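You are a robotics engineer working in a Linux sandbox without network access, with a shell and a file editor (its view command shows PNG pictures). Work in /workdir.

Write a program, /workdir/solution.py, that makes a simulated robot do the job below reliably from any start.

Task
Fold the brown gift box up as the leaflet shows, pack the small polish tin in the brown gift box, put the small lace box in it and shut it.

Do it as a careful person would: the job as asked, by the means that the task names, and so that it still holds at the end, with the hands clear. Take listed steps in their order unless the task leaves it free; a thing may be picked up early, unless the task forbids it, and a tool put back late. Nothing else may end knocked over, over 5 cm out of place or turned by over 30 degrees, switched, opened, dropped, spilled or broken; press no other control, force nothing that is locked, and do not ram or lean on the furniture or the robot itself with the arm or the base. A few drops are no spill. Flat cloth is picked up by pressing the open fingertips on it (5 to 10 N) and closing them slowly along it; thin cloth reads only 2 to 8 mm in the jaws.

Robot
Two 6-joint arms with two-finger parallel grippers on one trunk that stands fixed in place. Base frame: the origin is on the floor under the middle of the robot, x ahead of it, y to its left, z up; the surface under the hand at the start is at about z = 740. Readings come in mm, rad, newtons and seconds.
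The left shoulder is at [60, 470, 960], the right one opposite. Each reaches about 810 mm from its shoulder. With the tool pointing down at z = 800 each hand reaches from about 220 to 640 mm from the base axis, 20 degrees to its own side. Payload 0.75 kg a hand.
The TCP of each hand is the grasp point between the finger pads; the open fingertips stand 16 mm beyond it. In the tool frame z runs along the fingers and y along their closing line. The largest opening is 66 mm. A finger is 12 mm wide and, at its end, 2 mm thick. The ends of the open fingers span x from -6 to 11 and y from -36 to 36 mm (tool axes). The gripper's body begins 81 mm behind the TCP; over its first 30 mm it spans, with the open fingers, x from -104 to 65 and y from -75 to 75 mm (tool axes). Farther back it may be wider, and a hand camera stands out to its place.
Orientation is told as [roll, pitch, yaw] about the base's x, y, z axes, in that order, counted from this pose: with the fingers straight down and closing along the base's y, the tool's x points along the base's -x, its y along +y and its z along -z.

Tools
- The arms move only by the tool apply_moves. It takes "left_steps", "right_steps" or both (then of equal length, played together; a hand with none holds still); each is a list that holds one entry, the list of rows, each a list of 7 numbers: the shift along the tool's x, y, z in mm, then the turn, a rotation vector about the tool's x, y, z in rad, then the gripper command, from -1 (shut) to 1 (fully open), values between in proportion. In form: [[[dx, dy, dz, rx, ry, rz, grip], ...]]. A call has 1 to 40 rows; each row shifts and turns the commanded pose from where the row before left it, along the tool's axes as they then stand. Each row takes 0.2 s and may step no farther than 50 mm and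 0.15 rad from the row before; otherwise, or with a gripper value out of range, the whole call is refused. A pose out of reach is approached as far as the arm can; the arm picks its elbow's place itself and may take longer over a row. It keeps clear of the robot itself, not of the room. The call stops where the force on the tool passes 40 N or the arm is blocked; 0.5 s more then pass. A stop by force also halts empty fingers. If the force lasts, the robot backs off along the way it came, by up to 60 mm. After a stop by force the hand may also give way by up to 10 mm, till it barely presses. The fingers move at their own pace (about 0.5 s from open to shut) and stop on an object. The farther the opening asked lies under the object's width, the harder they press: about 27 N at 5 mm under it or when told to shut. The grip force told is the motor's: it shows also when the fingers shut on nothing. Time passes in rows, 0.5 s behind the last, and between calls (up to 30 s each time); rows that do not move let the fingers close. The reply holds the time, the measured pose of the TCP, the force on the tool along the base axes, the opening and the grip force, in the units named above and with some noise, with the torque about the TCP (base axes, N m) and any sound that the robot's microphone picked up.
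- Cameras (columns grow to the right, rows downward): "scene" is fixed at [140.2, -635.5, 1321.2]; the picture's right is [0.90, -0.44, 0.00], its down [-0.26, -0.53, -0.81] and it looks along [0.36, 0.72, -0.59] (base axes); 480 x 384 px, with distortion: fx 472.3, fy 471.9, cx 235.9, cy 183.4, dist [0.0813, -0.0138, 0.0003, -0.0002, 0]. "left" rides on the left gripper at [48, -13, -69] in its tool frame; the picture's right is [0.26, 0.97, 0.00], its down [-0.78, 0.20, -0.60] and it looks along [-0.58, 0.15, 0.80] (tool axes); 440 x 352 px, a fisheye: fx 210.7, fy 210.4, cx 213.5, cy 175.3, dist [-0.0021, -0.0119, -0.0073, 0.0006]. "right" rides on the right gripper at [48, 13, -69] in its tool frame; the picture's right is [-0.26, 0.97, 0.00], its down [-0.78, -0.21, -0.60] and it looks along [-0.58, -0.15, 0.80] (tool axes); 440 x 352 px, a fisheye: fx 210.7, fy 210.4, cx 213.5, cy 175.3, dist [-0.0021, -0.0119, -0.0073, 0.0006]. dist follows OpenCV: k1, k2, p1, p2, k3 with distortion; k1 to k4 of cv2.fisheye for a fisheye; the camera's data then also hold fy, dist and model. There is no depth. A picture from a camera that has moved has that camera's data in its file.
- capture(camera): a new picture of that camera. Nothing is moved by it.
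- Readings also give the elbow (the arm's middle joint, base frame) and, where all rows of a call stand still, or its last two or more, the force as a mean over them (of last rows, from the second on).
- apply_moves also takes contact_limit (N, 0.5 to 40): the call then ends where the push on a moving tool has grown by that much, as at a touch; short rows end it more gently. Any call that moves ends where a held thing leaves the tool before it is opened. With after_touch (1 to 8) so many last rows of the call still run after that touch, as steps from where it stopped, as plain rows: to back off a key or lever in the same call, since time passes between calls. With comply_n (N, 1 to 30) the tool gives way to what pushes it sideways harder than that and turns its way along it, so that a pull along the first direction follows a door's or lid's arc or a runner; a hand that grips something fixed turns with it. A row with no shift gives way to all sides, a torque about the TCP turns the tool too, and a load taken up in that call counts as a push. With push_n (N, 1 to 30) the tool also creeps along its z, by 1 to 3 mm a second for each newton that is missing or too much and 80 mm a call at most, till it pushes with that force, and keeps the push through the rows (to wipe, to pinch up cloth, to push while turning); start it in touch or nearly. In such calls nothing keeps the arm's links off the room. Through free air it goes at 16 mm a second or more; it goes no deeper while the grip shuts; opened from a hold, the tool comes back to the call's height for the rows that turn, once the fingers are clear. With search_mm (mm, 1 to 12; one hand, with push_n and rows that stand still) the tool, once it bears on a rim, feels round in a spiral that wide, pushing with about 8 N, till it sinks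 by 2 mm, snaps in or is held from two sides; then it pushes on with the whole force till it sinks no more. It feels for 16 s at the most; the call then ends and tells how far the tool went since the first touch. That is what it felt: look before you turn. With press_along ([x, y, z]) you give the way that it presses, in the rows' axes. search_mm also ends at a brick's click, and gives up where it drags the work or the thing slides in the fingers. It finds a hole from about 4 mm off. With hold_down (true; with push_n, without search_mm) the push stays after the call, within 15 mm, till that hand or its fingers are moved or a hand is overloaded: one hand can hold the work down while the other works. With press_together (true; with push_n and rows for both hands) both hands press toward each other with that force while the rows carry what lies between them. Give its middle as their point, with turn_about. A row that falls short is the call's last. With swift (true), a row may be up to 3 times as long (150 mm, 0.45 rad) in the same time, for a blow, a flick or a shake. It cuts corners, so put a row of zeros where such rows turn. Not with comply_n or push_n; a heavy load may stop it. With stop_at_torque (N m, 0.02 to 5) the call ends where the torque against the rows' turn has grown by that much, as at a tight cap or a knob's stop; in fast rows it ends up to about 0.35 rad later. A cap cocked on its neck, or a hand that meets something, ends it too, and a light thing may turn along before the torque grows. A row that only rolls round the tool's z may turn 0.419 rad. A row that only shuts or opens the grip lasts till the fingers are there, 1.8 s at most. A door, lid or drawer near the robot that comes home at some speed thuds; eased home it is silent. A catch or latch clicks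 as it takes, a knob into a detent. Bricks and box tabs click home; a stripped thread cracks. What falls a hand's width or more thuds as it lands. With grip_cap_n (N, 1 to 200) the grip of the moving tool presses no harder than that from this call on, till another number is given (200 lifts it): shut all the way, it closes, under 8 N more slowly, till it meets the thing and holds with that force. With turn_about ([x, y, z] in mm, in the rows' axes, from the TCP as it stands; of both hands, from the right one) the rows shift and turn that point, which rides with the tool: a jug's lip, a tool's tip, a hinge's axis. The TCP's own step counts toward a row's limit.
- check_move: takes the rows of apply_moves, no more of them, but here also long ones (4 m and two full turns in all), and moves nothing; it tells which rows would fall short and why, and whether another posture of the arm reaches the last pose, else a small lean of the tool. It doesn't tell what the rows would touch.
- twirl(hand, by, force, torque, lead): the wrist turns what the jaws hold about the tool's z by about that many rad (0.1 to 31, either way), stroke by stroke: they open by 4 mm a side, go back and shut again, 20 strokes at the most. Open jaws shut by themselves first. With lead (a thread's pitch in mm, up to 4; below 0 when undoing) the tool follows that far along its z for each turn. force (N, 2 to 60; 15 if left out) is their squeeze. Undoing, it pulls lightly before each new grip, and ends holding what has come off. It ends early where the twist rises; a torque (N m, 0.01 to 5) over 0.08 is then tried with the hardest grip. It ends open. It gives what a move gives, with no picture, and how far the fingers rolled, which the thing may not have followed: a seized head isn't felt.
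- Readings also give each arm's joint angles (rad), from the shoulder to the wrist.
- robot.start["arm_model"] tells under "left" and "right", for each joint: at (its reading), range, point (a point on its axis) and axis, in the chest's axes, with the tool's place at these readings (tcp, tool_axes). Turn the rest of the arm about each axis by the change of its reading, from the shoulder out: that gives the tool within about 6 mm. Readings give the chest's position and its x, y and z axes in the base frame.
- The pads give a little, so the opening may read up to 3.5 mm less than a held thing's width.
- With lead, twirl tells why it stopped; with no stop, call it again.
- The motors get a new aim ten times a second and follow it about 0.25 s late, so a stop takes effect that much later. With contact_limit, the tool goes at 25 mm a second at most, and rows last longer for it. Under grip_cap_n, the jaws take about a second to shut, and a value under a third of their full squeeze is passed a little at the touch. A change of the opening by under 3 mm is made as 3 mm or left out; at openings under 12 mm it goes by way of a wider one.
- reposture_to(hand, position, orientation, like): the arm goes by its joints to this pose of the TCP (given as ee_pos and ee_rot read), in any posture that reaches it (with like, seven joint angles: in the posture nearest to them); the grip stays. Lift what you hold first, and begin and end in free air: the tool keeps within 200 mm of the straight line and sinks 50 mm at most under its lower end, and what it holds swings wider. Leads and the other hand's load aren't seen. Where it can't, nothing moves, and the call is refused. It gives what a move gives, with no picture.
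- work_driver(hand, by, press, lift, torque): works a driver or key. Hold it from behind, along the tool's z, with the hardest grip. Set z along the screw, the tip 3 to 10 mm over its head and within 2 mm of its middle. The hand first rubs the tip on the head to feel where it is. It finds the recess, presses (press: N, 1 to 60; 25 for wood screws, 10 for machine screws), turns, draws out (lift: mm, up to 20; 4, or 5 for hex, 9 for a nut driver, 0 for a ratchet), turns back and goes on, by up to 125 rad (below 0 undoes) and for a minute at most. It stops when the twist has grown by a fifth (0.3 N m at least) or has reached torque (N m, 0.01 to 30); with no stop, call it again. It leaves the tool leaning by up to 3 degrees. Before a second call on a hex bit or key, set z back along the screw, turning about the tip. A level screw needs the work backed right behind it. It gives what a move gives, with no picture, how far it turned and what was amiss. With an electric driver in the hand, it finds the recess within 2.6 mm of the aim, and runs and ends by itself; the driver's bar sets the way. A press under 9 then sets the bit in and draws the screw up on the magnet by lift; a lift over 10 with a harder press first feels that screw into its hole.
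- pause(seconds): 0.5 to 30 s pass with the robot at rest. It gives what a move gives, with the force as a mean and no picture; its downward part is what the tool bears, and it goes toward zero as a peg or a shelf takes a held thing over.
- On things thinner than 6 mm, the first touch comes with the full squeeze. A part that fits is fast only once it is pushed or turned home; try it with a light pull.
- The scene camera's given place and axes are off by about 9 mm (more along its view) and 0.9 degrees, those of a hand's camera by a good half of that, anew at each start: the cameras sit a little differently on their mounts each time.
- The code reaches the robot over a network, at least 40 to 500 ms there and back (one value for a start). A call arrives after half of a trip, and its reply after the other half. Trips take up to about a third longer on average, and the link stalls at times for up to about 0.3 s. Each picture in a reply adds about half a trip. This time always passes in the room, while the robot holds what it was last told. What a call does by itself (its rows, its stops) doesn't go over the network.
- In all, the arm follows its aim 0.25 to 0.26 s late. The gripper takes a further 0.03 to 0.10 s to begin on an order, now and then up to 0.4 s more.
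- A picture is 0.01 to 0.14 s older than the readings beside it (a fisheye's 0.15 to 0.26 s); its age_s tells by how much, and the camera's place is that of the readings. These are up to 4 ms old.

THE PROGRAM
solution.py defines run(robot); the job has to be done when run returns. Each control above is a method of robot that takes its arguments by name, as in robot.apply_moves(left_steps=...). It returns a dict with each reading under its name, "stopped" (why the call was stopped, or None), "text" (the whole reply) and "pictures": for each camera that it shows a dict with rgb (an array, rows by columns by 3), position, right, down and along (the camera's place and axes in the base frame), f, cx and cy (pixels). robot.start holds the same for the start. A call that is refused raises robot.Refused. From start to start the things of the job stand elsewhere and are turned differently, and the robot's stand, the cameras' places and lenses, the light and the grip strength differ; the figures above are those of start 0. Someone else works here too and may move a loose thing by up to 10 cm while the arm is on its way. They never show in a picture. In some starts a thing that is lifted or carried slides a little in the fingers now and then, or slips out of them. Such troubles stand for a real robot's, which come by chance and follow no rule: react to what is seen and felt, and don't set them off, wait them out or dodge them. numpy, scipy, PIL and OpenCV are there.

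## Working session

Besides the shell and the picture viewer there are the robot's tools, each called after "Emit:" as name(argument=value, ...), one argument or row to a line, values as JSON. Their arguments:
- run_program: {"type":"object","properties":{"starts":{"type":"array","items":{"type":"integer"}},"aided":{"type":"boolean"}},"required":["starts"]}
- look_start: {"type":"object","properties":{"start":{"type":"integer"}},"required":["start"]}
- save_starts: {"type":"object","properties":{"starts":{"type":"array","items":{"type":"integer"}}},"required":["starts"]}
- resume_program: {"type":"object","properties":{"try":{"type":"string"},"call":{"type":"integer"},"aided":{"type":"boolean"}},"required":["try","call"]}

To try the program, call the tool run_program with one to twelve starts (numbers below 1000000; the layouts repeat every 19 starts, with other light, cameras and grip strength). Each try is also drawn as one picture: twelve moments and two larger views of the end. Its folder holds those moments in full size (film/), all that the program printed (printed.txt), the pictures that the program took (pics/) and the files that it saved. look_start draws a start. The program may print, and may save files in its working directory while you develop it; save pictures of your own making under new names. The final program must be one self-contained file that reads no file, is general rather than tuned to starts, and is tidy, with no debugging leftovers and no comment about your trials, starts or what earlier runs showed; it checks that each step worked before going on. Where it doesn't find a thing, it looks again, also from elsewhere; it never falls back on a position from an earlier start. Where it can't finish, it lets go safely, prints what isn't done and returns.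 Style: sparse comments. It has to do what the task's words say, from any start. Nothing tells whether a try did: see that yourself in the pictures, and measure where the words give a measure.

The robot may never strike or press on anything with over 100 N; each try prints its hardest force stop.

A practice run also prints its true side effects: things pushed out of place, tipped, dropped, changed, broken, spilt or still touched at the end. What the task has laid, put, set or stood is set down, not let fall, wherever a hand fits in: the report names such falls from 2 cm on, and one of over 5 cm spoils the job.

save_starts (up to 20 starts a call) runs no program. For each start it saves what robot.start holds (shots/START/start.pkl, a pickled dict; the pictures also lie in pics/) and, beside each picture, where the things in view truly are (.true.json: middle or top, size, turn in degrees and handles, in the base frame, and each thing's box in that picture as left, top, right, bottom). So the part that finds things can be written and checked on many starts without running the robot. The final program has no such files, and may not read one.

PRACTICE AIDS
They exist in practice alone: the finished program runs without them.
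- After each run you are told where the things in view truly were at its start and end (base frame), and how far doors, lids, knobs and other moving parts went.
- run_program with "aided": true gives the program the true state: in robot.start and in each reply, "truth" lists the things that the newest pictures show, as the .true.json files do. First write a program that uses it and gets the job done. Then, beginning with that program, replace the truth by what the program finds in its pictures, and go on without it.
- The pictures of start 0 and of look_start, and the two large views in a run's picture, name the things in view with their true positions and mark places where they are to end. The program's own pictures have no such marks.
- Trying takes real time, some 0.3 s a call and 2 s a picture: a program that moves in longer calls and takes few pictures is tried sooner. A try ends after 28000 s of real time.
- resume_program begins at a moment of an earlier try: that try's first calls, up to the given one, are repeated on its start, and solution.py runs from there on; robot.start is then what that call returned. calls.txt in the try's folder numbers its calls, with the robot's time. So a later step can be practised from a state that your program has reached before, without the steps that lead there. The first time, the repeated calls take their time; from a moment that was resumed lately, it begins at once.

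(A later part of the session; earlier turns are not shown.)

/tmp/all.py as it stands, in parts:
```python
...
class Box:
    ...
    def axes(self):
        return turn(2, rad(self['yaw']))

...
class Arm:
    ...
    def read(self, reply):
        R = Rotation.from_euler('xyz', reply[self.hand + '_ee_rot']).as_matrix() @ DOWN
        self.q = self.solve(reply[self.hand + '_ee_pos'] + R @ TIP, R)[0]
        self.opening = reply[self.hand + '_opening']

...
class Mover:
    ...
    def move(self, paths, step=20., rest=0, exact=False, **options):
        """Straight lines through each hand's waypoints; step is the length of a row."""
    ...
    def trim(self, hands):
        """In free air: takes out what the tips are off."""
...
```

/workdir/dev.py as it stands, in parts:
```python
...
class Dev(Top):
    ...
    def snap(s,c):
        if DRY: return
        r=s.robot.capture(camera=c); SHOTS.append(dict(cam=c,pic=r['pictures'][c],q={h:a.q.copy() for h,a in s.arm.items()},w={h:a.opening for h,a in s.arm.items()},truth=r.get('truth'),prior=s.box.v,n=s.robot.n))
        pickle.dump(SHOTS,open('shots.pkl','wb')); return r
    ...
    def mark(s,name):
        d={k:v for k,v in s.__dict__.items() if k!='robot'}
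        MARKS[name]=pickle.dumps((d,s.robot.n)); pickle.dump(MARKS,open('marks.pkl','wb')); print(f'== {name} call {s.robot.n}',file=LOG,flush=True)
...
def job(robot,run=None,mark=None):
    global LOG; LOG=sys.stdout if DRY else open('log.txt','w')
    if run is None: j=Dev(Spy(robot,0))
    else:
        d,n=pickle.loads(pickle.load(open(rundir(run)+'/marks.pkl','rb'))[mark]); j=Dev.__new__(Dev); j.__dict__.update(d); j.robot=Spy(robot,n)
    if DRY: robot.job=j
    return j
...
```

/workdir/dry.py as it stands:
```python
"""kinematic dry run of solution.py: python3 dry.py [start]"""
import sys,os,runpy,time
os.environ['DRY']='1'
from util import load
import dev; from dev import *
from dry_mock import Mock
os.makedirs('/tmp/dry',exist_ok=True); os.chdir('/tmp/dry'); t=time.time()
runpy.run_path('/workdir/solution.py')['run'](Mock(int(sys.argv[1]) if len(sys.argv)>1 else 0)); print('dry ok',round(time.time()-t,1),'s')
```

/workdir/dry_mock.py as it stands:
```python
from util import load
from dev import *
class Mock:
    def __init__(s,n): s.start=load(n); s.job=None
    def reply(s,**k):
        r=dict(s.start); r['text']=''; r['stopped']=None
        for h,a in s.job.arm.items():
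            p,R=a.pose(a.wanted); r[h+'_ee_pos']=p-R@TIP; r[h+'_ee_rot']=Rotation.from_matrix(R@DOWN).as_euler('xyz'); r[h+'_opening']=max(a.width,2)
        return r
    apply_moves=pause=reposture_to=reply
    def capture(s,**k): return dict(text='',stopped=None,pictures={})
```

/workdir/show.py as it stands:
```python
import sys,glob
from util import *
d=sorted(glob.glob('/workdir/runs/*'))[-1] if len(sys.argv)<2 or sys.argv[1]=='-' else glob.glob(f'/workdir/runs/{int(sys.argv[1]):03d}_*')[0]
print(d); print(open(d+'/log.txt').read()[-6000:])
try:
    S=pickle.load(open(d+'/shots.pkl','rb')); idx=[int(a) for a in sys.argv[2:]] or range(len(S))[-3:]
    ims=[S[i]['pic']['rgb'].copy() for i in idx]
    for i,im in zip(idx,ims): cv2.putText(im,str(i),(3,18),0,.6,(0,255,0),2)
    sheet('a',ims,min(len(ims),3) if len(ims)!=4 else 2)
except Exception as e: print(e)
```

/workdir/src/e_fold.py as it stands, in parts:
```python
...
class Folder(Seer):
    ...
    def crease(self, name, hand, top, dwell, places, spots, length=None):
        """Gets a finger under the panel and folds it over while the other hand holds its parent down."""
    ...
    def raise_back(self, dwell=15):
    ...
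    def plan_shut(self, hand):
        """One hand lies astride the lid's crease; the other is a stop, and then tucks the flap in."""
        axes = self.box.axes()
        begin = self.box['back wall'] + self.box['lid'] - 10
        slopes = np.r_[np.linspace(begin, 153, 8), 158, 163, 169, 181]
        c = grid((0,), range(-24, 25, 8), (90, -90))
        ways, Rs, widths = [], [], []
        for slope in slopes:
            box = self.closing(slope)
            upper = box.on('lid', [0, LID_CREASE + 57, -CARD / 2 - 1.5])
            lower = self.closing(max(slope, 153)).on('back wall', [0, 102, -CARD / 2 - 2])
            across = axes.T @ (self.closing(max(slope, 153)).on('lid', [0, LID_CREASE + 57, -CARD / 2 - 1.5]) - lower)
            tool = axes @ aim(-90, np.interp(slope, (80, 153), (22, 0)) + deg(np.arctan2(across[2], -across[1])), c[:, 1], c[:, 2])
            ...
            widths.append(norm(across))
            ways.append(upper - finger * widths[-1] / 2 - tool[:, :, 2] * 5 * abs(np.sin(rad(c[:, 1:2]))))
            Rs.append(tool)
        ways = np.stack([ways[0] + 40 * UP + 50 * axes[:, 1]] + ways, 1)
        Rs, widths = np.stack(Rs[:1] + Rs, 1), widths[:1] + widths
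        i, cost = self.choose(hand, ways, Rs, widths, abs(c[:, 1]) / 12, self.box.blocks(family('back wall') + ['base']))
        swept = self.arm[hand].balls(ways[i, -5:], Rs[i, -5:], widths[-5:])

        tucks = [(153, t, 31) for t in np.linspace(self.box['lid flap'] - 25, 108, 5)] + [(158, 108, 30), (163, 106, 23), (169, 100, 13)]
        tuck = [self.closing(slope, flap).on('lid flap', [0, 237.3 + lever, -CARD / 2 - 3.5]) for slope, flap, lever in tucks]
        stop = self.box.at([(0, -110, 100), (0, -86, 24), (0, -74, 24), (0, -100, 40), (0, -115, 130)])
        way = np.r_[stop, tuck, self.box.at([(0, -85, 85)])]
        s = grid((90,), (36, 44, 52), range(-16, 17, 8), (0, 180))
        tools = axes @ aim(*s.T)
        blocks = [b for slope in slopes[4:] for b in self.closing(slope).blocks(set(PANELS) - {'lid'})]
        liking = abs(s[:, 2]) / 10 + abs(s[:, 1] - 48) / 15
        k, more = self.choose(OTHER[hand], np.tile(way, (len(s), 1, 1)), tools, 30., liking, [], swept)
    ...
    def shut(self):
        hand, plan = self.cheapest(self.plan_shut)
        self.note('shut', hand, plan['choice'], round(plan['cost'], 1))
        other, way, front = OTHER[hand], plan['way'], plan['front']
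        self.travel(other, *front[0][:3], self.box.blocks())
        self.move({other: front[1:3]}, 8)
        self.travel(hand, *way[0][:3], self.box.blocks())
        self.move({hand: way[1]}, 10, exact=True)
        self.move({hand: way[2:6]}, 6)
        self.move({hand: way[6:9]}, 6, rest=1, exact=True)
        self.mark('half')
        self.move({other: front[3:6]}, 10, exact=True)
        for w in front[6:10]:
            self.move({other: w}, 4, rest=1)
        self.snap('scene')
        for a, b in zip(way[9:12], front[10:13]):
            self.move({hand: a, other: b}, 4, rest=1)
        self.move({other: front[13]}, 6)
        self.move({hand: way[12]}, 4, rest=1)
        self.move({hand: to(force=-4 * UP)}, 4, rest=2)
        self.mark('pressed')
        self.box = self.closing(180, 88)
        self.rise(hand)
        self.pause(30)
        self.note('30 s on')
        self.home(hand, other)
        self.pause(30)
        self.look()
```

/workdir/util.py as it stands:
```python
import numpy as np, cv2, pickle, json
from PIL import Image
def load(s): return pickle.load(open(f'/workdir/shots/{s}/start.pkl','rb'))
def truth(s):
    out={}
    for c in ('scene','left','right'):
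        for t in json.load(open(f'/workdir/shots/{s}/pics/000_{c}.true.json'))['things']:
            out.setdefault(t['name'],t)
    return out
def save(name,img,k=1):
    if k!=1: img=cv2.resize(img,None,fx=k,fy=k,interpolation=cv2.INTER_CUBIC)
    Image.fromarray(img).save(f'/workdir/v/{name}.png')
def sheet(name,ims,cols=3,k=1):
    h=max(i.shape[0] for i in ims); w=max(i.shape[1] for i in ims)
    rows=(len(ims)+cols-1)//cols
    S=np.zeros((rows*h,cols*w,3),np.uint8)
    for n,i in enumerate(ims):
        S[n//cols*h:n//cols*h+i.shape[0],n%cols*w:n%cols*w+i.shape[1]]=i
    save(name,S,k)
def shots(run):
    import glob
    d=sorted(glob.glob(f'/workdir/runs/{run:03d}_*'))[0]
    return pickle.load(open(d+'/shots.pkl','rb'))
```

```bash
cd /workdir
sed -i 's/self.move({hand: way\[6:9\]}, 6, rest=1, exact=True)/self.move({hand: way[6:9]}, 6, rest=1)/' src/e_fold.py
cat > solution.py <<'E'
import sys; sys.path.insert(0,'/workdir')
from dev import *
LID=[(x,y) for x in(0,30,-30) for y in(150,180,130)]
@guarded
def run(robot):
    j=job(robot,50,'D')
    j.crease('left lid wing','right',158,8,(0,-15,10),LID); j.mark('lw')
    j.raise_back(8); j.mark('back');  j.verbose=True
    j.shut(); j.snap('scene')
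E
WHY=1 python3 dry.py
```

```text
261 left lid wing [ 0. 42.  0. 90. 10.] 0.8 [  0.  150.    3.3] Le[1.7 2.2 2.4] Re[-3.2  1.4  1. ] | 
272 top | 
== lw call 278
   why left no clear pose for the left hand ['choose']
278 back right [ 0.  0. 24.  0.] 1.6 | 
== back call 297
   why left no clear pose for the left hand ['choose']
297 shut right (array([ 0., 16., 90.]), array([90., 44.,  0.,  0.])) 2.6 | 
== half call 303
== pressed call 314
316 30 s on | 
dry ok 0.8 s
```

Emit:
resume_program(
  try="050_start0",
  call=261,
  aided=true,
)

```text
start 0: the program ran to its end; ended at 1021 s after 70 calls; force stops 0; side effects: none; picture: runs/052_start0/film.png
truly, at the start (base frame, mm): brown gift box middle [395.0, 29.0, 741.0], turned 175.0 degrees; small polish tin middle [316.0, 283.0, 749.0], turned -86.0 degrees; brown gift box inside top [395.0, 28.0, 743.0], turned 175.0 degrees; small lace box middle [538.0, 285.0, 749.0], turned -131.0 degrees; shoe cream jar middle [378.0, 455.0, 766.0], turned -85.0 degrees; shoe cream jar middle [463.0, 455.0, 766.0], turned -100.0 degrees; brown gift box right back ear middle [277.0, -50.0, 741.0], turned to 0.0 degrees (shut 90.0, open 0.0); brown gift box right side middle [285.0, 40.0, 741.0], turned to 0.0 degrees (shut 90.0, open 0.0); shoe cream jar middle [548.0, 455.0, 766.0], turned -70.0 degrees; brown gift box back wall middle [387.0, -61.0, 741.0], turned to -0.0 degrees (shut 90.0, open 0.0); brown gift box right lid wing middle [279.0, -140.0, 741.0], turned to 0.0 degrees (shut 90.0, open 0.0); foot rest middle [403.0, 540.0, 753.0], turned 0.0 degrees; brown gift box lid middle [379.0, -146.0, 741.0], turned to -0.0 degrees (shut 90.0, open 0.0); brown gift box right front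 ear middle [293.0, 132.0, 741.0], turned to -0.0 degrees (shut 90.0, open 0.0); brown gift box inner wall middle [408.0, 174.0, 741.0], turned to -0.0 degrees (shut 90.0, open 0.0); thumb nut middle [528.0, 540.0, 747.0], turned 0.0 degrees
truly, at the end (base frame, mm): brown gift box middle [405.0, 70.0, 741.0], turned 143.0 degrees; small polish tin middle [316.0, 283.0, 749.0], turned -86.0 degrees; brown gift box inside top [404.0, 69.0, 743.0], turned 143.0 degrees; small lace box middle [538.0, 285.0, 749.0], turned -131.0 degrees; brown gift box right lid wing middle [304.0, 66.0, 839.0], turned to 102.9 degrees (shut 90.0, open 0.0); brown gift box lid flap middle [372.0, 27.0, 912.0], turned to 37.4 degrees (shut 90.0, open 0.0); brown gift box lid middle [355.0, 4.0, 839.0], turned to 50.6 degrees (shut 90.0, open 0.0); brown gift box right side middle [337.0, 123.0, 766.0], turned to 90.2 degrees (shut 90.0, open 0.0); brown gift box left lid wing middle [429.0, -30.0, 838.0], turned to 96.3 degrees (shut 90.0, open 0.0); brown gift box right back ear middle [320.0, 56.0, 765.0], turned to 89.5 degrees (shut 90.0, open 0.0); brown gift box back wall middle [356.0, 6.0, 760.0], turned to 51.7 degrees (shut 90.0, open 0.0); brown gift box wall top middle [444.0, 121.0, 790.0], turned to 87.1 degrees (shut 90.0, open 0.0); brown gift box left back ear middle [414.0, -16.0, 766.0], turned to 88.9 degrees (shut 90.0, open 0.0); brown gift box inner wall middle [442.0, 118.0, 766.0], turned to 92.1 degrees (shut 90.0, open 0.0); brown gift box front wall middle [446.0, 123.0, 766.0], turned to 89.4 degrees (shut 90.0, open 0.0); brown gift box left side middle [474.0, 18.0, 766.0], turned to 89.4 degrees (shut 90.0, open 0.0)
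truly, parts that move: brown gift box right back ear turns from 90 (shut) to 0 (open) degrees: 0 at the start, 0 to 92.7 on the way, 89.5 at the end; brown gift box right side turns from 90 (shut) to 0 (open) degrees: 0 at the start, 0 to 90.3 on the way, 90.2 at the end; brown gift box back wall turns from 90 (shut) to 0 (open) degrees: -0 at the start, -1.6 to 90.6 on the way, 51.7 at the end; brown gift box right lid wing turns from 90 (shut) to 0 (open) degrees: 0 at the start, 0 to 103.1 on the way, 102.9 at the end; brown gift box lid turns from 90 (shut) to 0 (open) degrees: -0 at the start, -0 to 88.5 on the way, 50.6 at the end; brown gift box right front ear turns from 90 (shut) to 0 (open) degrees: -0 at the start, -0 to -0 on the way, -0 at the end; brown gift box inner wall turns from 90 (shut) to 0 (open) degrees: -0 at the start, -0 to 92.1 on the way, 92.1 at the end; brown gift box wall top turns from 90 (shut) to 0 (open) degrees: 87.1 at the start, 87.1 to 87.1 on the way, 87.1 at the end
```

```bash
cd /workdir && python3 show.py - 4 7 | cut -c1-200 | tail -38
```

```text
/workdir/runs/052_start0
261 left lid wing [ 0. 42.  0. 90. 10.] 0.8 [  0.  150.    3.3] Le[1.7 2.2 2.4] Re[-3.2  1.4  1. ] | x=413.6 y=57.3 yaw=144.7 fw=89 wt=87 iw=92 lid=16 lf=38 rs=90 rfe=90 rbe=93 rlw=103 ls=89 lfe=90 lb
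272 top Le[ 2.2 -2.  -1.3] Re[ 3.4  2.4 -1.5] | x=409.4 y=63.6 yaw=144.3 rock=11 fw=89 wt=87 iw=92 bw=-2 lid=13 lf=38 rs=90 rfe=90 rbe=93 rlw=103 ls=89 lfe=90 lbe=92 llw=157
280 look#1 x=409.0 y=63.1 yaw=144.0 fw=89 wt=87 iw=92 bw=-2 lid=15 lf=38 rs=90 rfe=90 rbe=93 rlw=103 ls=89 lfe=90 lbe=92 llw=96
== lw call 280
280 back right [ 0.  0. 24. 90.] 2.1 Le[1.3 3.6 2.9] Re[-1.9  1.2  1.3] | x=409.0 y=63.1 yaw=144.0 fw=89 wt=87 iw=92 bw=-2 lid=15 lf=38 rs=90 rfe=90 rbe=93 rlw=103 ls=89 lfe=90 lbe=92 llw=96
302 look#3 x=408.8 y=65.8 yaw=144.0 fw=89 wt=87 iw=92 bw=45 lid=24 lf=37 rs=90 rfe=90 rbe=93 rlw=103 ls=89 lfe=90 lbe=92 llw=96
== back call 302
302 shut right (array([ 0., 24., 90.]), array([90., 44.,  0.,  0.])) 2.7 Le[ 1.3 -1.   4. ] Re[-0.   2.4 -3. ] | x=408.8 y=65.8 yaw=144.0 fw=89 wt=87 iw=92 bw=45 lid=24 lf=37 rs=90 rfe=90 rbe=93 rlw=1
303   travel L[   0 -110  102]w30 Re[ 0.1  0.2 -3.2] | 
304   shut L[ -3 -74  29]w30 Le[-3.4 -0.3  4.9] Re[ 0.1 -0.2 -3.2] | 
305   travel R[  0 204  92]w66 Le[-3.3  0.1  5.9] Re[ 0.8  3.5 -2.6] | 
306   shut R[  0 151  52]w66 Le[-3.5  0.3  6.4] Re[ 0.2  0.7 -3.1] | 
307   trim R[  0 150  56]w66 Le[-3.3  0.4  7.3] | 
308   shut R[-2 81 76]w65 Le[-4.3  0.4  8.4] Re[-1.3  0.5 -1.7] | bw=77 lid=35
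309   shut R[ 0 46 59]w65 Le[-4.9 -0.5  9.5] | y=66.2 bw=91 lid=59
== half call 309
310   shut L[ -4 -73 123]w30 Le[-4.6 -1.1  5.4] | y=67.9
311   trim L[  1 -74 118]w30 Le[ 0.4 -2.3  0.3] | 
312   trim L[  2 -71 114]w30 Le[ 2.1  0.6 -3.5] | 
313   shut L[  2 -75 102]w30 Le[ 1.7 -0.6 -3.4] | lid=62 lf=42
314   shut L[  1 -72  90]w30 Le[ 0.9 -0.4 -2.3] | x=406.7 y=64.0 lid=66 lf=48
315   shut L[  1 -67  78]w30 Le[ 0.8 -3.6 -3.8] | lid=68 lf=64
316   shut L[  1 -61  72]w30 Le[ 0.5 -8.6 -3.3] | bw=89 lid=70 lf=83
318   shut R[ 0 48 54]w66 L[ -5 -61  66]w30 Le[-4.7 -7.   0.6] Re[ 0.9  4.1 -2.6] | x=408.2 y=60.9 yaw=142.7 bw=86 lid=76 lf=74 rbe=90 lbe=90
319   shut R[ 0 46 52]w66 L[ -5 -63  63]w30 Le[-5.4 -6.4  0.5] Re[ 0.2  4.  -2. ] | lid=78 lf=69
320   shut R[ 0 45 50]w66 L[ -1 -63  61]w30 Le[-0.7 -3.7  1.8] Re[ 0.4  3.3 -1.2] | bw=87 lid=82 lf=52
321   shut L[ -1 -85  90]w30 Le[-0.6 -0.3  4.8] Re[ 0.5  2.6 -1.3] | lf=43
322   shut R[-1 41 49]w62 Le[-0.9 -1.2  6.2] Re[-0.5  1.2  3.5] | x=408.0 bw=90 lid=85 lf=38
323   shut R[-1 43 47]w64 Le[-1.1 -1.6  6.6] Re[-0.6  3.1  1.4] | bw=89 lid=88 lf=18
== pressed call 323
324   rise R[-22  53 143]w63 Le[-1.5 -1.8  8.1] Re[-1.   2.5  2.6] | x=413.2 y=68.5 bw=84 lid=70 lf=37
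325 30 s on Le[-3.3 -3.1 15.1] dq[ -5 -22 -13  -1  16   8][111100] Re[-2.3  2.  10.9] | x=413.2 y=68.7 yaw=144.6 fw=89 wt=87 iw=92 bw=61 lid=56 lf=37 rs=90 rfe=90 rbe=90 rlw=103 ls=89 lfe=90 lbe=89 ll
326   travel R[-12 224 190]w66 Le[-3.4 -3.2 15.5] dq[ -5 -23 -14  -1  17   8][111100] Re[-1.5  3.9 -0.1] | x=405.3 y=70.1 yaw=142.5 bw=52 lid=51
327   travel L[184 -21 188]w66 Le[ 1.2  2.1 -2.4] Re[-1.3  5.2  0.3] | 
330 look#6 x=405.3 y=70.1 yaw=142.5 fw=89 wt=87 iw=92 bw=52 lid=51 lf=37 rs=90 rfe=90 rbe=90 rlw=103 ls=89 lfe=90 lbe=89 llw=96
```

```bash
cd /workdir && python3 - <<'E'
s=open('/workdir/src/e_fold.py').read()
s=s.replace("np.r_[np.linspace(begin, 153, 8), 158, 163, 169, 181]","np.r_[np.linspace(begin, 151, 8), 157, 163, 170, 182]")
s=s.replace("tucks = [(153, t, 31) for t in np.linspace(self.box['lid flap'] - 25, 108, 5)] + [(158, 108, 30), (163, 106, 23), (169, 100, 13)]","tucks = [(147, t, 31) for t in np.linspace(self.box['lid flap'] - 25, 118, 5)] + [(154, 118, 29), (161, 116, 22), (168, 105, 13)]")
s=s.replace("""        for w in front[6:10]:
            self.move({other: w}, 4, rest=1)
""","""        ahead = self.box.axes()[:, 1]
        for w, push in zip(front[6:10], (.5, 2, 3.5, 4)):
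            self.move({other: w[:3] + (push * ahead,), hand: to(force=-.7 * push * ahead)}, 4, rest=1)
""")
s=s.replace("self.move({other: front[13]}, 6)","self.move({other: front[13][:3] + (np.zeros(3),), hand: to(force=np.zeros(3))}, 6)")
open('/workdir/src/e_fold.py','w').write(s)
E
sed -i "s/j=job(robot,50,'D')/j=job(robot,52,'back'); j.verbose=True/; /crease/d; /raise_back/d" solution.py; WHY=1 python3 dry.py
```

```text
   why left no clear pose for the left hand ['choose']
302 shut right (array([ 0., 24., 90.]), array([90., 44.,  0.,  0.])) 2.7 Le[ 1.3 -1.   4. ] Re[-0.   2.4 -3. ] | 
== half call 308
== pressed call 319
321 30 s on | 
dry ok 0.2 s
```

Emit:
resume_program(
  try="052_start0",
  call=302,
  aided=true,
)

```text
start 0: the program ran to its end; ended at 1021 s after 29 calls; force stops 0; side effects: none; picture: runs/053_start0/film.png
truly, at the start (base frame, mm): brown gift box middle [395.0, 29.0, 741.0], turned 175.0 degrees; small polish tin middle [316.0, 283.0, 749.0], turned -86.0 degrees; brown gift box inside top [395.0, 28.0, 743.0], turned 175.0 degrees; small lace box middle [538.0, 285.0, 749.0], turned -131.0 degrees; shoe cream jar middle [378.0, 455.0, 766.0], turned -85.0 degrees; shoe cream jar middle [463.0, 455.0, 766.0], turned -100.0 degrees; brown gift box right back ear middle [277.0, -50.0, 741.0], turned to 0.0 degrees (shut 90.0, open 0.0); brown gift box right side middle [285.0, 40.0, 741.0], turned to 0.0 degrees (shut 90.0, open 0.0); shoe cream jar middle [548.0, 455.0, 766.0], turned -70.0 degrees; brown gift box back wall middle [387.0, -61.0, 741.0], turned to -0.0 degrees (shut 90.0, open 0.0); brown gift box right lid wing middle [279.0, -140.0, 741.0], turned to 0.0 degrees (shut 90.0,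 open 0.0); foot rest middle [403.0, 540.0, 753.0], turned 0.0 degrees; brown gift box lid middle [379.0, -146.0, 741.0], turned to -0.0 degrees (shut 90.0, open 0.0); brown gift box right front ear middle [293.0, 132.0, 741.0], turned to -0.0 degrees (shut 90.0, open 0.0); brown gift box inner wall middle [408.0, 174.0, 741.0], turned to -0.0 degrees (shut 90.0, open 0.0); thumb nut middle [528.0, 540.0, 747.0], turned 0.0 degrees
truly, at the end (base frame, mm): small polish tin middle [316.0, 283.0, 749.0], turned -86.0 degrees; small lace box middle [538.0, 285.0, 749.0], turned -131.0 degrees; brown gift box right side middle [335.0, 118.0, 766.0], turned to 90.2 degrees (shut 90.0, open 0.0); brown gift box right lid wing middle [339.0, 109.0, 770.0], turned to 102.4 degrees (shut 90.0, open 0.0); brown gift box lid middle [401.0, 62.0, 787.0], turned to 94.3 degrees (shut 90.0, open 0.0); brown gift box back wall middle [366.0, 13.0, 766.0], turned to 87.6 degrees (shut 90.0, open 0.0); brown gift box wall top middle [442.0, 120.0, 790.0], turned to 87.0 degrees (shut 90.0, open 0.0); brown gift box inner wall middle [440.0, 117.0, 766.0], turned to 92.1 degrees (shut 90.0, open 0.0); brown gift box front wall middle [444.0, 122.0, 766.0], turned to 89.4 degrees (shut 90.0, open 0.0); brown gift box left lid wing middle [468.0, 18.0, 770.0], turned to 96.1 degrees (shut 90.0, open 0.0); brown gift box left side middle [476.0, 18.0, 766.0], turned to 89.8 degrees (shut 90.0, open 0.0); shoe cream jar middle [378.0, 455.0, 766.0], turned -85.0 degrees; shoe cream jar middle [463.0, 455.0, 766.0], turned -100.0 degrees; shoe cream jar middle [548.0, 455.0, 766.0], turned -70.0 degrees; foot rest middle [403.0, 540.0, 753.0], turned 0.0 degrees
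truly, parts that move: brown gift box right back ear turns from 90 (shut) to 0 (open) degrees: 0 at the start, 0 to 92.7 on the way, 89.4 at the end; brown gift box right side turns from 90 (shut) to 0 (open) degrees: 0 at the start, 0 to 90.2 on the way, 90.2 at the end; brown gift box back wall turns from 90 (shut) to 0 (open) degrees: -0 at the start, -1.6 to 90.6 on the way, 87.6 at the end; brown gift box right lid wing turns from 90 (shut) to 0 (open) degrees: 0 at the start, 0 to 103.1 on the way, 102.4 at the end; brown gift box lid turns from 90 (shut) to 0 (open) degrees: -0 at the start, -0 to 95.5 on the way, 94.3 at the end; brown gift box right front ear turns from 90 (shut) to 0 (open) degrees: -0 at the start, -0 to -0 on the way, -0 at the end; brown gift box inner wall turns from 90 (shut) to 0 (open) degrees: -0 at the start, -0 to 92.1 on the way, 92.1 at the end; brown gift box lid flap turns from 90 (shut) to 0 (open) degrees: 38.2 at the start, 37.1 to 133.4 on the way, 85.4 at the end
```

```bash
cd /workdir && python3 show.py - 0 3 | cut -c1-200 | tail -22
```

```text
309   shut R[ 0 46 61]w65 Le[-4.1 -0.1  7.1] | x=406.3 y=67.0 bw=91 lid=57
== half call 309
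310   shut L[ -3 -65 137]w30 Le[-3.4 -1.5  5.4] Re[ 1.4 -0.5  1.9] | x=407.6 y=69.5 lid=55
311   trim L[  0 -65 132]w30 Re[ 1.5 -0.7  1.9] | 
312   trim L[  0 -63 131]w30 Re[ 1.5 -0.8  1.9] | 
313   shut L[  1 -67 115]w30 R[ 1 45 62]w66 Le[ 0.9  0.8 -3.1] Re[ 1.6 -0.8  1.7] | lid=57 lf=43
314   shut L[  1 -63 102]w30 R[-1 43 61]w66 Le[ 0.6  2.2 -2. ] Re[-0.6 -2.1  1.4] | x=405.5 y=66.7 lid=59 lf=58
315   shut L[  0 -58  93]w30 R[-1 43 61]w66 Re[-0.8 -2.9  1.4] | lf=80
316   shut L[  3 -40  81]w30 R[-2 42 61]w66 Le[ 2.6  3.9 -4.9] Re[-0.9 -3.2  1.3] | lid=58 lf=133
318   shut R[-1 41 63]w65 L[ -3 -42  77]w30 Le[-3.1  5.6  2.6] Re[ 0.2 -2.6  5.9] | y=68.8
319   shut R[-1 40 61]w65 L[ -3 -46  69]w30 Le[-3.3  5.6  2.1] Re[ 0.2 -2.7  6.2] | lid=64 lf=130
320   shut R[-1 38 58]w65 L[  0 -52  64]w30 Le[0.3 5.4 2.7] Re[ 0.  -3.   6.7] | lid=71 lf=127
321   shut L[ -1 -86  89]w30 R[-1 39 56]w66 Le[-0.6 -0.6  4. ] Re[ 0.1 -2.4  4.5] | lid=74 lf=98
322   shut R[-1 41 49]w63 Le[-1.  -0.7  4.9] Re[-0.   0.7  3.4] | bw=87 lid=89 lf=90 rbe=89 lbe=89
323   shut R[-1 44 42]w64 Le[-1.3 -1.   6. ] Re[-0.4  3.8 -3.1] | x=403.8 y=65.9 lid=96 lf=84
== pressed call 323
324   rise R[-22  51 141]w63 Le[-1.6 -1.2  7. ] Re[-1.1  1.3  1.2] | x=405.3 y=67.9 lid=94 lf=85
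325 30 s on Le[-3.3 -2.7 13.6] dq[ -5 -18 -15   0  17   2][111100] Re[-2.8 -0.2 10.9] | x=405.3 y=67.9 yaw=144.4 fw=89 wt=87 iw=92 bw=88 lid=94 lf=85 rs=90 rfe=90 rbe=89 rlw=102 ls=90 lfe=90 lbe=90 ll
326   travel R[-11 222 191]w66 Le[-3.4 -2.9 14.1] dq[ -5 -19 -14  -1  16   2][111100] Re[-0.6  2.3  0.7] | 
327   travel L[184 -22 189]w66 Le[ 1.8  1.2 -1.1] Re[-0.8  3.9  0.9] | 
330 look#2 x=405.4 y=68.0 yaw=145.3 fw=89 wt=87 iw=92 bw=88 lid=94 lf=85 rs=90 rfe=90 rbe=93 rlw=102 ls=90 lfe=90 lbe=92 llw=96
```

View /workdir/v/a.png

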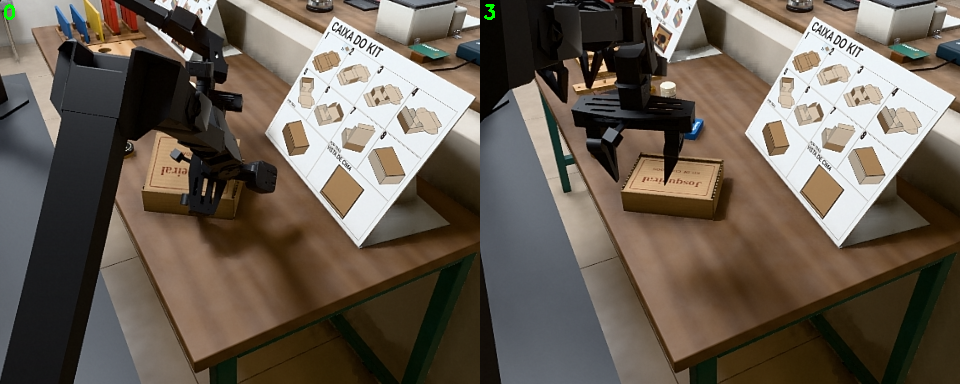

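```bash
cd /workdir
cp -r src /workdir/old/src_run53; cat cam.py flat.py; cat old/an3.py | head -60; python3 - <<'E'
from util import *
s=load(0); print(s.keys()); p=s['pictures']['left']; print({k:v for k,v in p.items() if k!='rgb'}); p=s['pictures']['scene']; print({k:v for k,v in p.items() if k!='rgb'})
E
```

```text
import numpy as np, cv2
from scipy.spatial.transform import Rotation as Rot
def campose(pic):
    M=np.column_stack([pic['right'],pic['down'],pic['along']]); u,_,vt=np.linalg.svd(M)
    return u@vt,np.array(pic['position'],float)
def proj_c(pic,q):
    d=pic['dist']; z=q[...,2]
    if pic['model']=='fisheye':
        r=np.hypot(q[...,0],q[...,1])+1e-9; t=np.arctan2(r,z); t2=t*t
        s=t*(1+t2*(d[0]+t2*(d[1]+t2*(d[2]+t2*d[3]))))/r
        x,y=q[...,0]*s,q[...,1]*s
    else:
        z=np.maximum(z,1); x,y=q[...,0]/z,q[...,1]/z; r2=np.minimum(x*x+y*y,2); k=1+r2*(d[0]+r2*(d[1]+r2*d[4]))
        x,y=x*k+2*d[2]*x*y+d[3]*(r2+2*x*x),y*k+d[2]*(r2+2*y*y)+2*d[3]*x*y
    return np.stack([pic['cx']+pic['f']*x,pic['cy']+pic['fy']*y],-1)
def proj(pic,P,pose=None):
    R,p=pose or campose(pic); return proj_c(pic,(np.asarray(P,float)-p)@R)
def warp(pic,P,pose=None):
    uv=proj(pic,P,pose).astype(np.float32); return cv2.remap(pic['rgb'],uv[...,0],uv[...,1],cv2.INTER_CUBIC)
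def Rz(a): return np.array([[np.cos(a),-np.sin(a),0],[np.sin(a),np.cos(a),0],[0,0,1]])
import numpy as np, cv2
from cam import *; from kin import rod, rlog
from scipy.ndimage import map_coordinates
T=2.8
HALF=[(0,277),(66,277),(77,237.3),(82,237.3),(82.5,229.5),(121.5,215),(121.5,164),(111,142),(100,129),(88,121),None,
 (89.5,118),(122,118),(132.5,99.5),(132.5,63),(134.3,63),(134.3,-63),(132.5,-63),(132.5,-105),(123,-123),(89.5,-123),None,
 (82.5,-123),(80,-167),(65,-167),(63,-171),(32,-171),(30,-167),(0,-167),None,
 (30,-58.5),(30,-62.5),(65,-62.5),(65,-58.5),(30,-58.5)]
def samples(half=HALF,step=3.):
    P=[];N=[];E=[]
    for sg in(1,-1):
        for i,(a,b) in enumerate(zip(half,half[1:])):
            if a is None or b is None: continue
            a,b=np.array(a,float),np.array(b,float); L=np.linalg.norm(b-a)
            if L<9: continue
            d=(b-a)/L; n=np.array([-d[1],d[0]])
            for t in np.linspace(3,L-3,max(2,int(L/step))):
                P.append(np.r_[(a+d*t)*[sg,1],T]); N.append(np.r_[n*[sg,1],0]); E.append(i)
    return np.array(P),np.array(N),np.array(E)
SP,SN,SE=samples()
def prep(pic):
    g=pic['rgb'].astype(np.float32); v=cv2.GaussianBlur(g[...,1]*0.6+g[...,0]*0.4,(0,0),0.7)
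    dark=(cv2.GaussianBlur(g.max(2),(0,0),1)<48).astype(np.uint8)
    dark=cv2.morphologyEx(dark,cv2.MORPH_OPEN,np.ones((5,5),np.uint8))
    return v,cv2.dilate(dark,np.ones((7,7),np.uint8))>0
def measure(pic,v,bad,pose,L,P=SP,N=SN):
    u=proj(pic,P,pose); t=proj(pic,P+np.cross([0,0,1],N),pose)-u; o=proj(pic,P+N,pose)-u
    n=np.stack([-t[:,1],t[:,0]],1); n/=np.linalg.norm(n,axis=1)[:,None]; n*=np.sign((n*o).sum(1))[:,None]
    s=np.arange(-L-1,L+1.01,.5); Q=u[:,None]+n[:,None]*s[None,:,None]
    I=map_coordinates(v,[Q[...,1],Q[...,0]],order=1,mode='nearest')
    B=map_coordinates(bad.astype(np.uint8),[Q[...,1],Q[...,0]],order=0,cval=1)>0
    G=(I[:,:-4]-I[:,4:])/(I[:,:-4]+20); G[B[:,2:-2]]=0; s=s[2:-2]
    k=np.argmax(G*np.exp(-.5*(s/L)**2),1); i=np.arange(len(k)); kk=np.clip(k,1,len(s)-2)
    a,b,c=G[i,kk-1],G[i,kk],G[i,kk+1]
    d=s[kk]+.5*np.clip(.5*(a-c)/np.minimum(a-2*b+c,-1e-6),-1,1)
    front=((P-pose[1])@pose[0])[:,2]>0
    ok=(b>0.06)&(k==kk)&~B[:,B.shape[1]//2]&front&(a>0)&(c>0)
    return u,n,d,ok,G
def bump(pose,x): return rod(x[3:])@pose[0],pose[1]+x[:3]
def fit(pic,pose):
    v,bad=prep(pic); best=None
    for L in(25,18,12,8,5,3,2,2):
        u,n,d,ok,_=measure(pic,v,bad,pose,L); tgt=u+n*d[:,None]; x=np.zeros(6); p0=pose
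        for it in range(4):
            u=proj(pic,SP,pose); r=((tgt-u)*n).sum(1)
            Jm=np.stack([((proj(pic,SP,bump(pose,np.eye(6)[j]*e))-u)*n).sum(1)/e for j,e in enumerate([.1]*3+[1e-4]*3)],1)
            w=ok/(1+(r/(L*.25))**2)**(2 if L<6 else 1)
            Hs=Jm.T@(Jm*w[:,None]); dx=np.linalg.solve(Hs+np.diag([.01]*3+[100]*3)*(L if L>4 else .01),Jm.T@(w*r)); pose=bump(pose,dx)
    return pose,r,ok,np.linalg.inv(Hs+1e-6*np.eye(6))
def draw(pic,pose,ok=None):
    im=pic['rgb'].copy()
    for i,u in enumerate(proj(pic,SP,pose)): cv2.circle(im,(int(round(u[0])),int(round(u[1]))),0,(0,255,0) if ok is None or ok[i] else (255,0,0))
    return im
from util import *; from flat import *; from kin import *; from lib0 import rpy
from scipy.optimize import least_squares
np.set_printoptions(precision=1,suppress=True,linewidth=200)
S=shots(4); st,data=pickle.load(open('runs/004_start0/data.pkl','rb')); F=pickle.load(open('fit4.pkl','rb'))
K={h:Kin(st,h) for h in('left','right')}
obs={'left':[],'right':[]}; prev=None
for (c,pic,r,_),(c,pose,C,g,n),d in zip(S,F,data):
    q=np.array(r[c+'_joint angles'])[J]; k=K[c]; pe,Re=np.array(r[c+'_ee_pos']),rpy(r[c+'_ee_rot'])
    q,_=k.ik(pe,Re,q); R,p=campose(pic); dr=np.sign(q-prev) if prev is not None else q*0; prev=q
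    if g>130: obs[c].append((q,Re.T@R,Re.T@(p-pe),pose,C,dr))
def grav(k,q):
    p,R,A,P=k.chain(q); com=[(P[1]+P[2])/2,(P[2]+P[4])/2,p-R[:,2]*130-R[:,0]*10]; m=[.8,.9,.9]; first=[1,2,5]
    return np.array([sum(mm*A[j]@np.cross((c-P[j])/1000,[0,0,-9.81]) for c,mm,f in zip(com,m,first) if j<=f) for j in range(6)])
def run(use):
    def res(x,show=False):
        out=[]; RB=Rz(np.radians(175)+x[2]); pB=np.array([395+x[0],29+x[1],740.])
        for n,h in enumerate(('left','right')):
            y=x[3+n*30:33+n*30]; k=K[h]; E=[]
            for q,Rm,pm,pose,C,dr in obs[h]:
                g=grav(k,q)
                p,R=k.fk(q+y[:6]+y[12:18]*g*use[0]+y[18:24]*np.tanh(g/.02)*use[1]+y[24:30]*dr*use[2]); pc=p+R@(pm+y[6:9]); Rc=R@rod(y[9:12])@Rm
                e=np.r_[pose[1]-RB.T@(pc-pB),rlog(pose[0]@(RB.T@Rc).T)]; E.append(e*[1,1,1,57,57,57])
                out+=list(np.linalg.solve(np.linalg.cholesky(C*.25+np.diag([.3]*3+[.002]*3)**2),e))
            if show: print(h,'rms',np.sqrt((np.array(E)**2).mean(0)).round(2).tolist(),'\n off',np.degrees(y[:6]),'cam',y[6:9],np.degrees(y[9:12]),'flex',np.degrees(y[12:18]).round(2).tolist(),'play',np.degrees(y[18:24]).round(2).tolist(),'dir',np.degrees(y[24:30]).round(2).tolist())
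            out+=list(y/([.03]*6+[4]*3+[.01]*3+[.02]*18))
        return np.r_[out,x[:2]/.3,x[2]/.005]
    s=least_squares(res,np.zeros(63),x_scale=np.r_[1,1,.01,([.01]*6+[1]*3+[.01]*21)*2]); print(use,s.cost,s.x[:3]*[1,1,57]); res(s.x,True)
for u in((0,0,0),(1,0,0),(1,1,0),(1,1,1)): run(u)
print(obs['left'][0][1:3],obs['right'][0][1:3])
dict_keys(['stopped', 'text', 'time_s', 'left_ee_pos', 'left_ee_rot', 'left_ft_force', 'left_wrist_torque', 'left_opening', 'left_grip_force', 'left_joint angles', 'left_elbow', 'right_ee_pos', 'right_ee_rot', 'right_ft_force', 'right_wrist_torque', 'right_opening', 'right_grip_force', 'right_joint angles', 'right_elbow', 'chest position', 'chest axes', 'pictures', 'arm_model'])
{'position': array([ 353.4,  354. , 1093.7]), 'right': array([-0.254 ,  0.9672,  0.0072]), 'down': array([0.781 , 0.2007, 0.5914]), 'along': array([ 0.5706,  0.1557, -0.8063]), 'f': 210.7, 'cx': 213.5, 'cy': 175.3, 'fy': 210.4, 'dist': array([-0.0021, -0.0119, -0.0073,  0.0006]), 'model': 'fisheye', 'age_s': 0.169}
{'position': array([ 140.2, -635.5, 1321.2]), 'right': array([ 0.8972, -0.4416,  0.    ]), 'down': array([-0.2615, -0.5313, -0.8058]), 'along': array([ 0.3559,  0.723 , -0.5922]), 'f': 472.3, 'cx': 235.9, 'cy': 183.4, 'fy': 471.9, 'dist': array([ 0.0813, -0.0138,  0.0003, -0.0002,  0.    ]), 'model': 'radial', 'age_s': 0.042}
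```

```bash
cd /workdir && python3 - <<'E'
from util import *
for name,c,k in(('a','scene',.66),('b','right',.7)):
    ims=[]
    for s in range(19):
        im=cv2.resize(load(s)['pictures'][c]['rgb'],None,fx=k,fy=k,interpolation=cv2.INTER_AREA); cv2.putText(im,str(s),(3,18),0,.6,(0,255,0),2); ims.append(im)
    sheet(name,ims,5)
E
```

```text
(no output)
```

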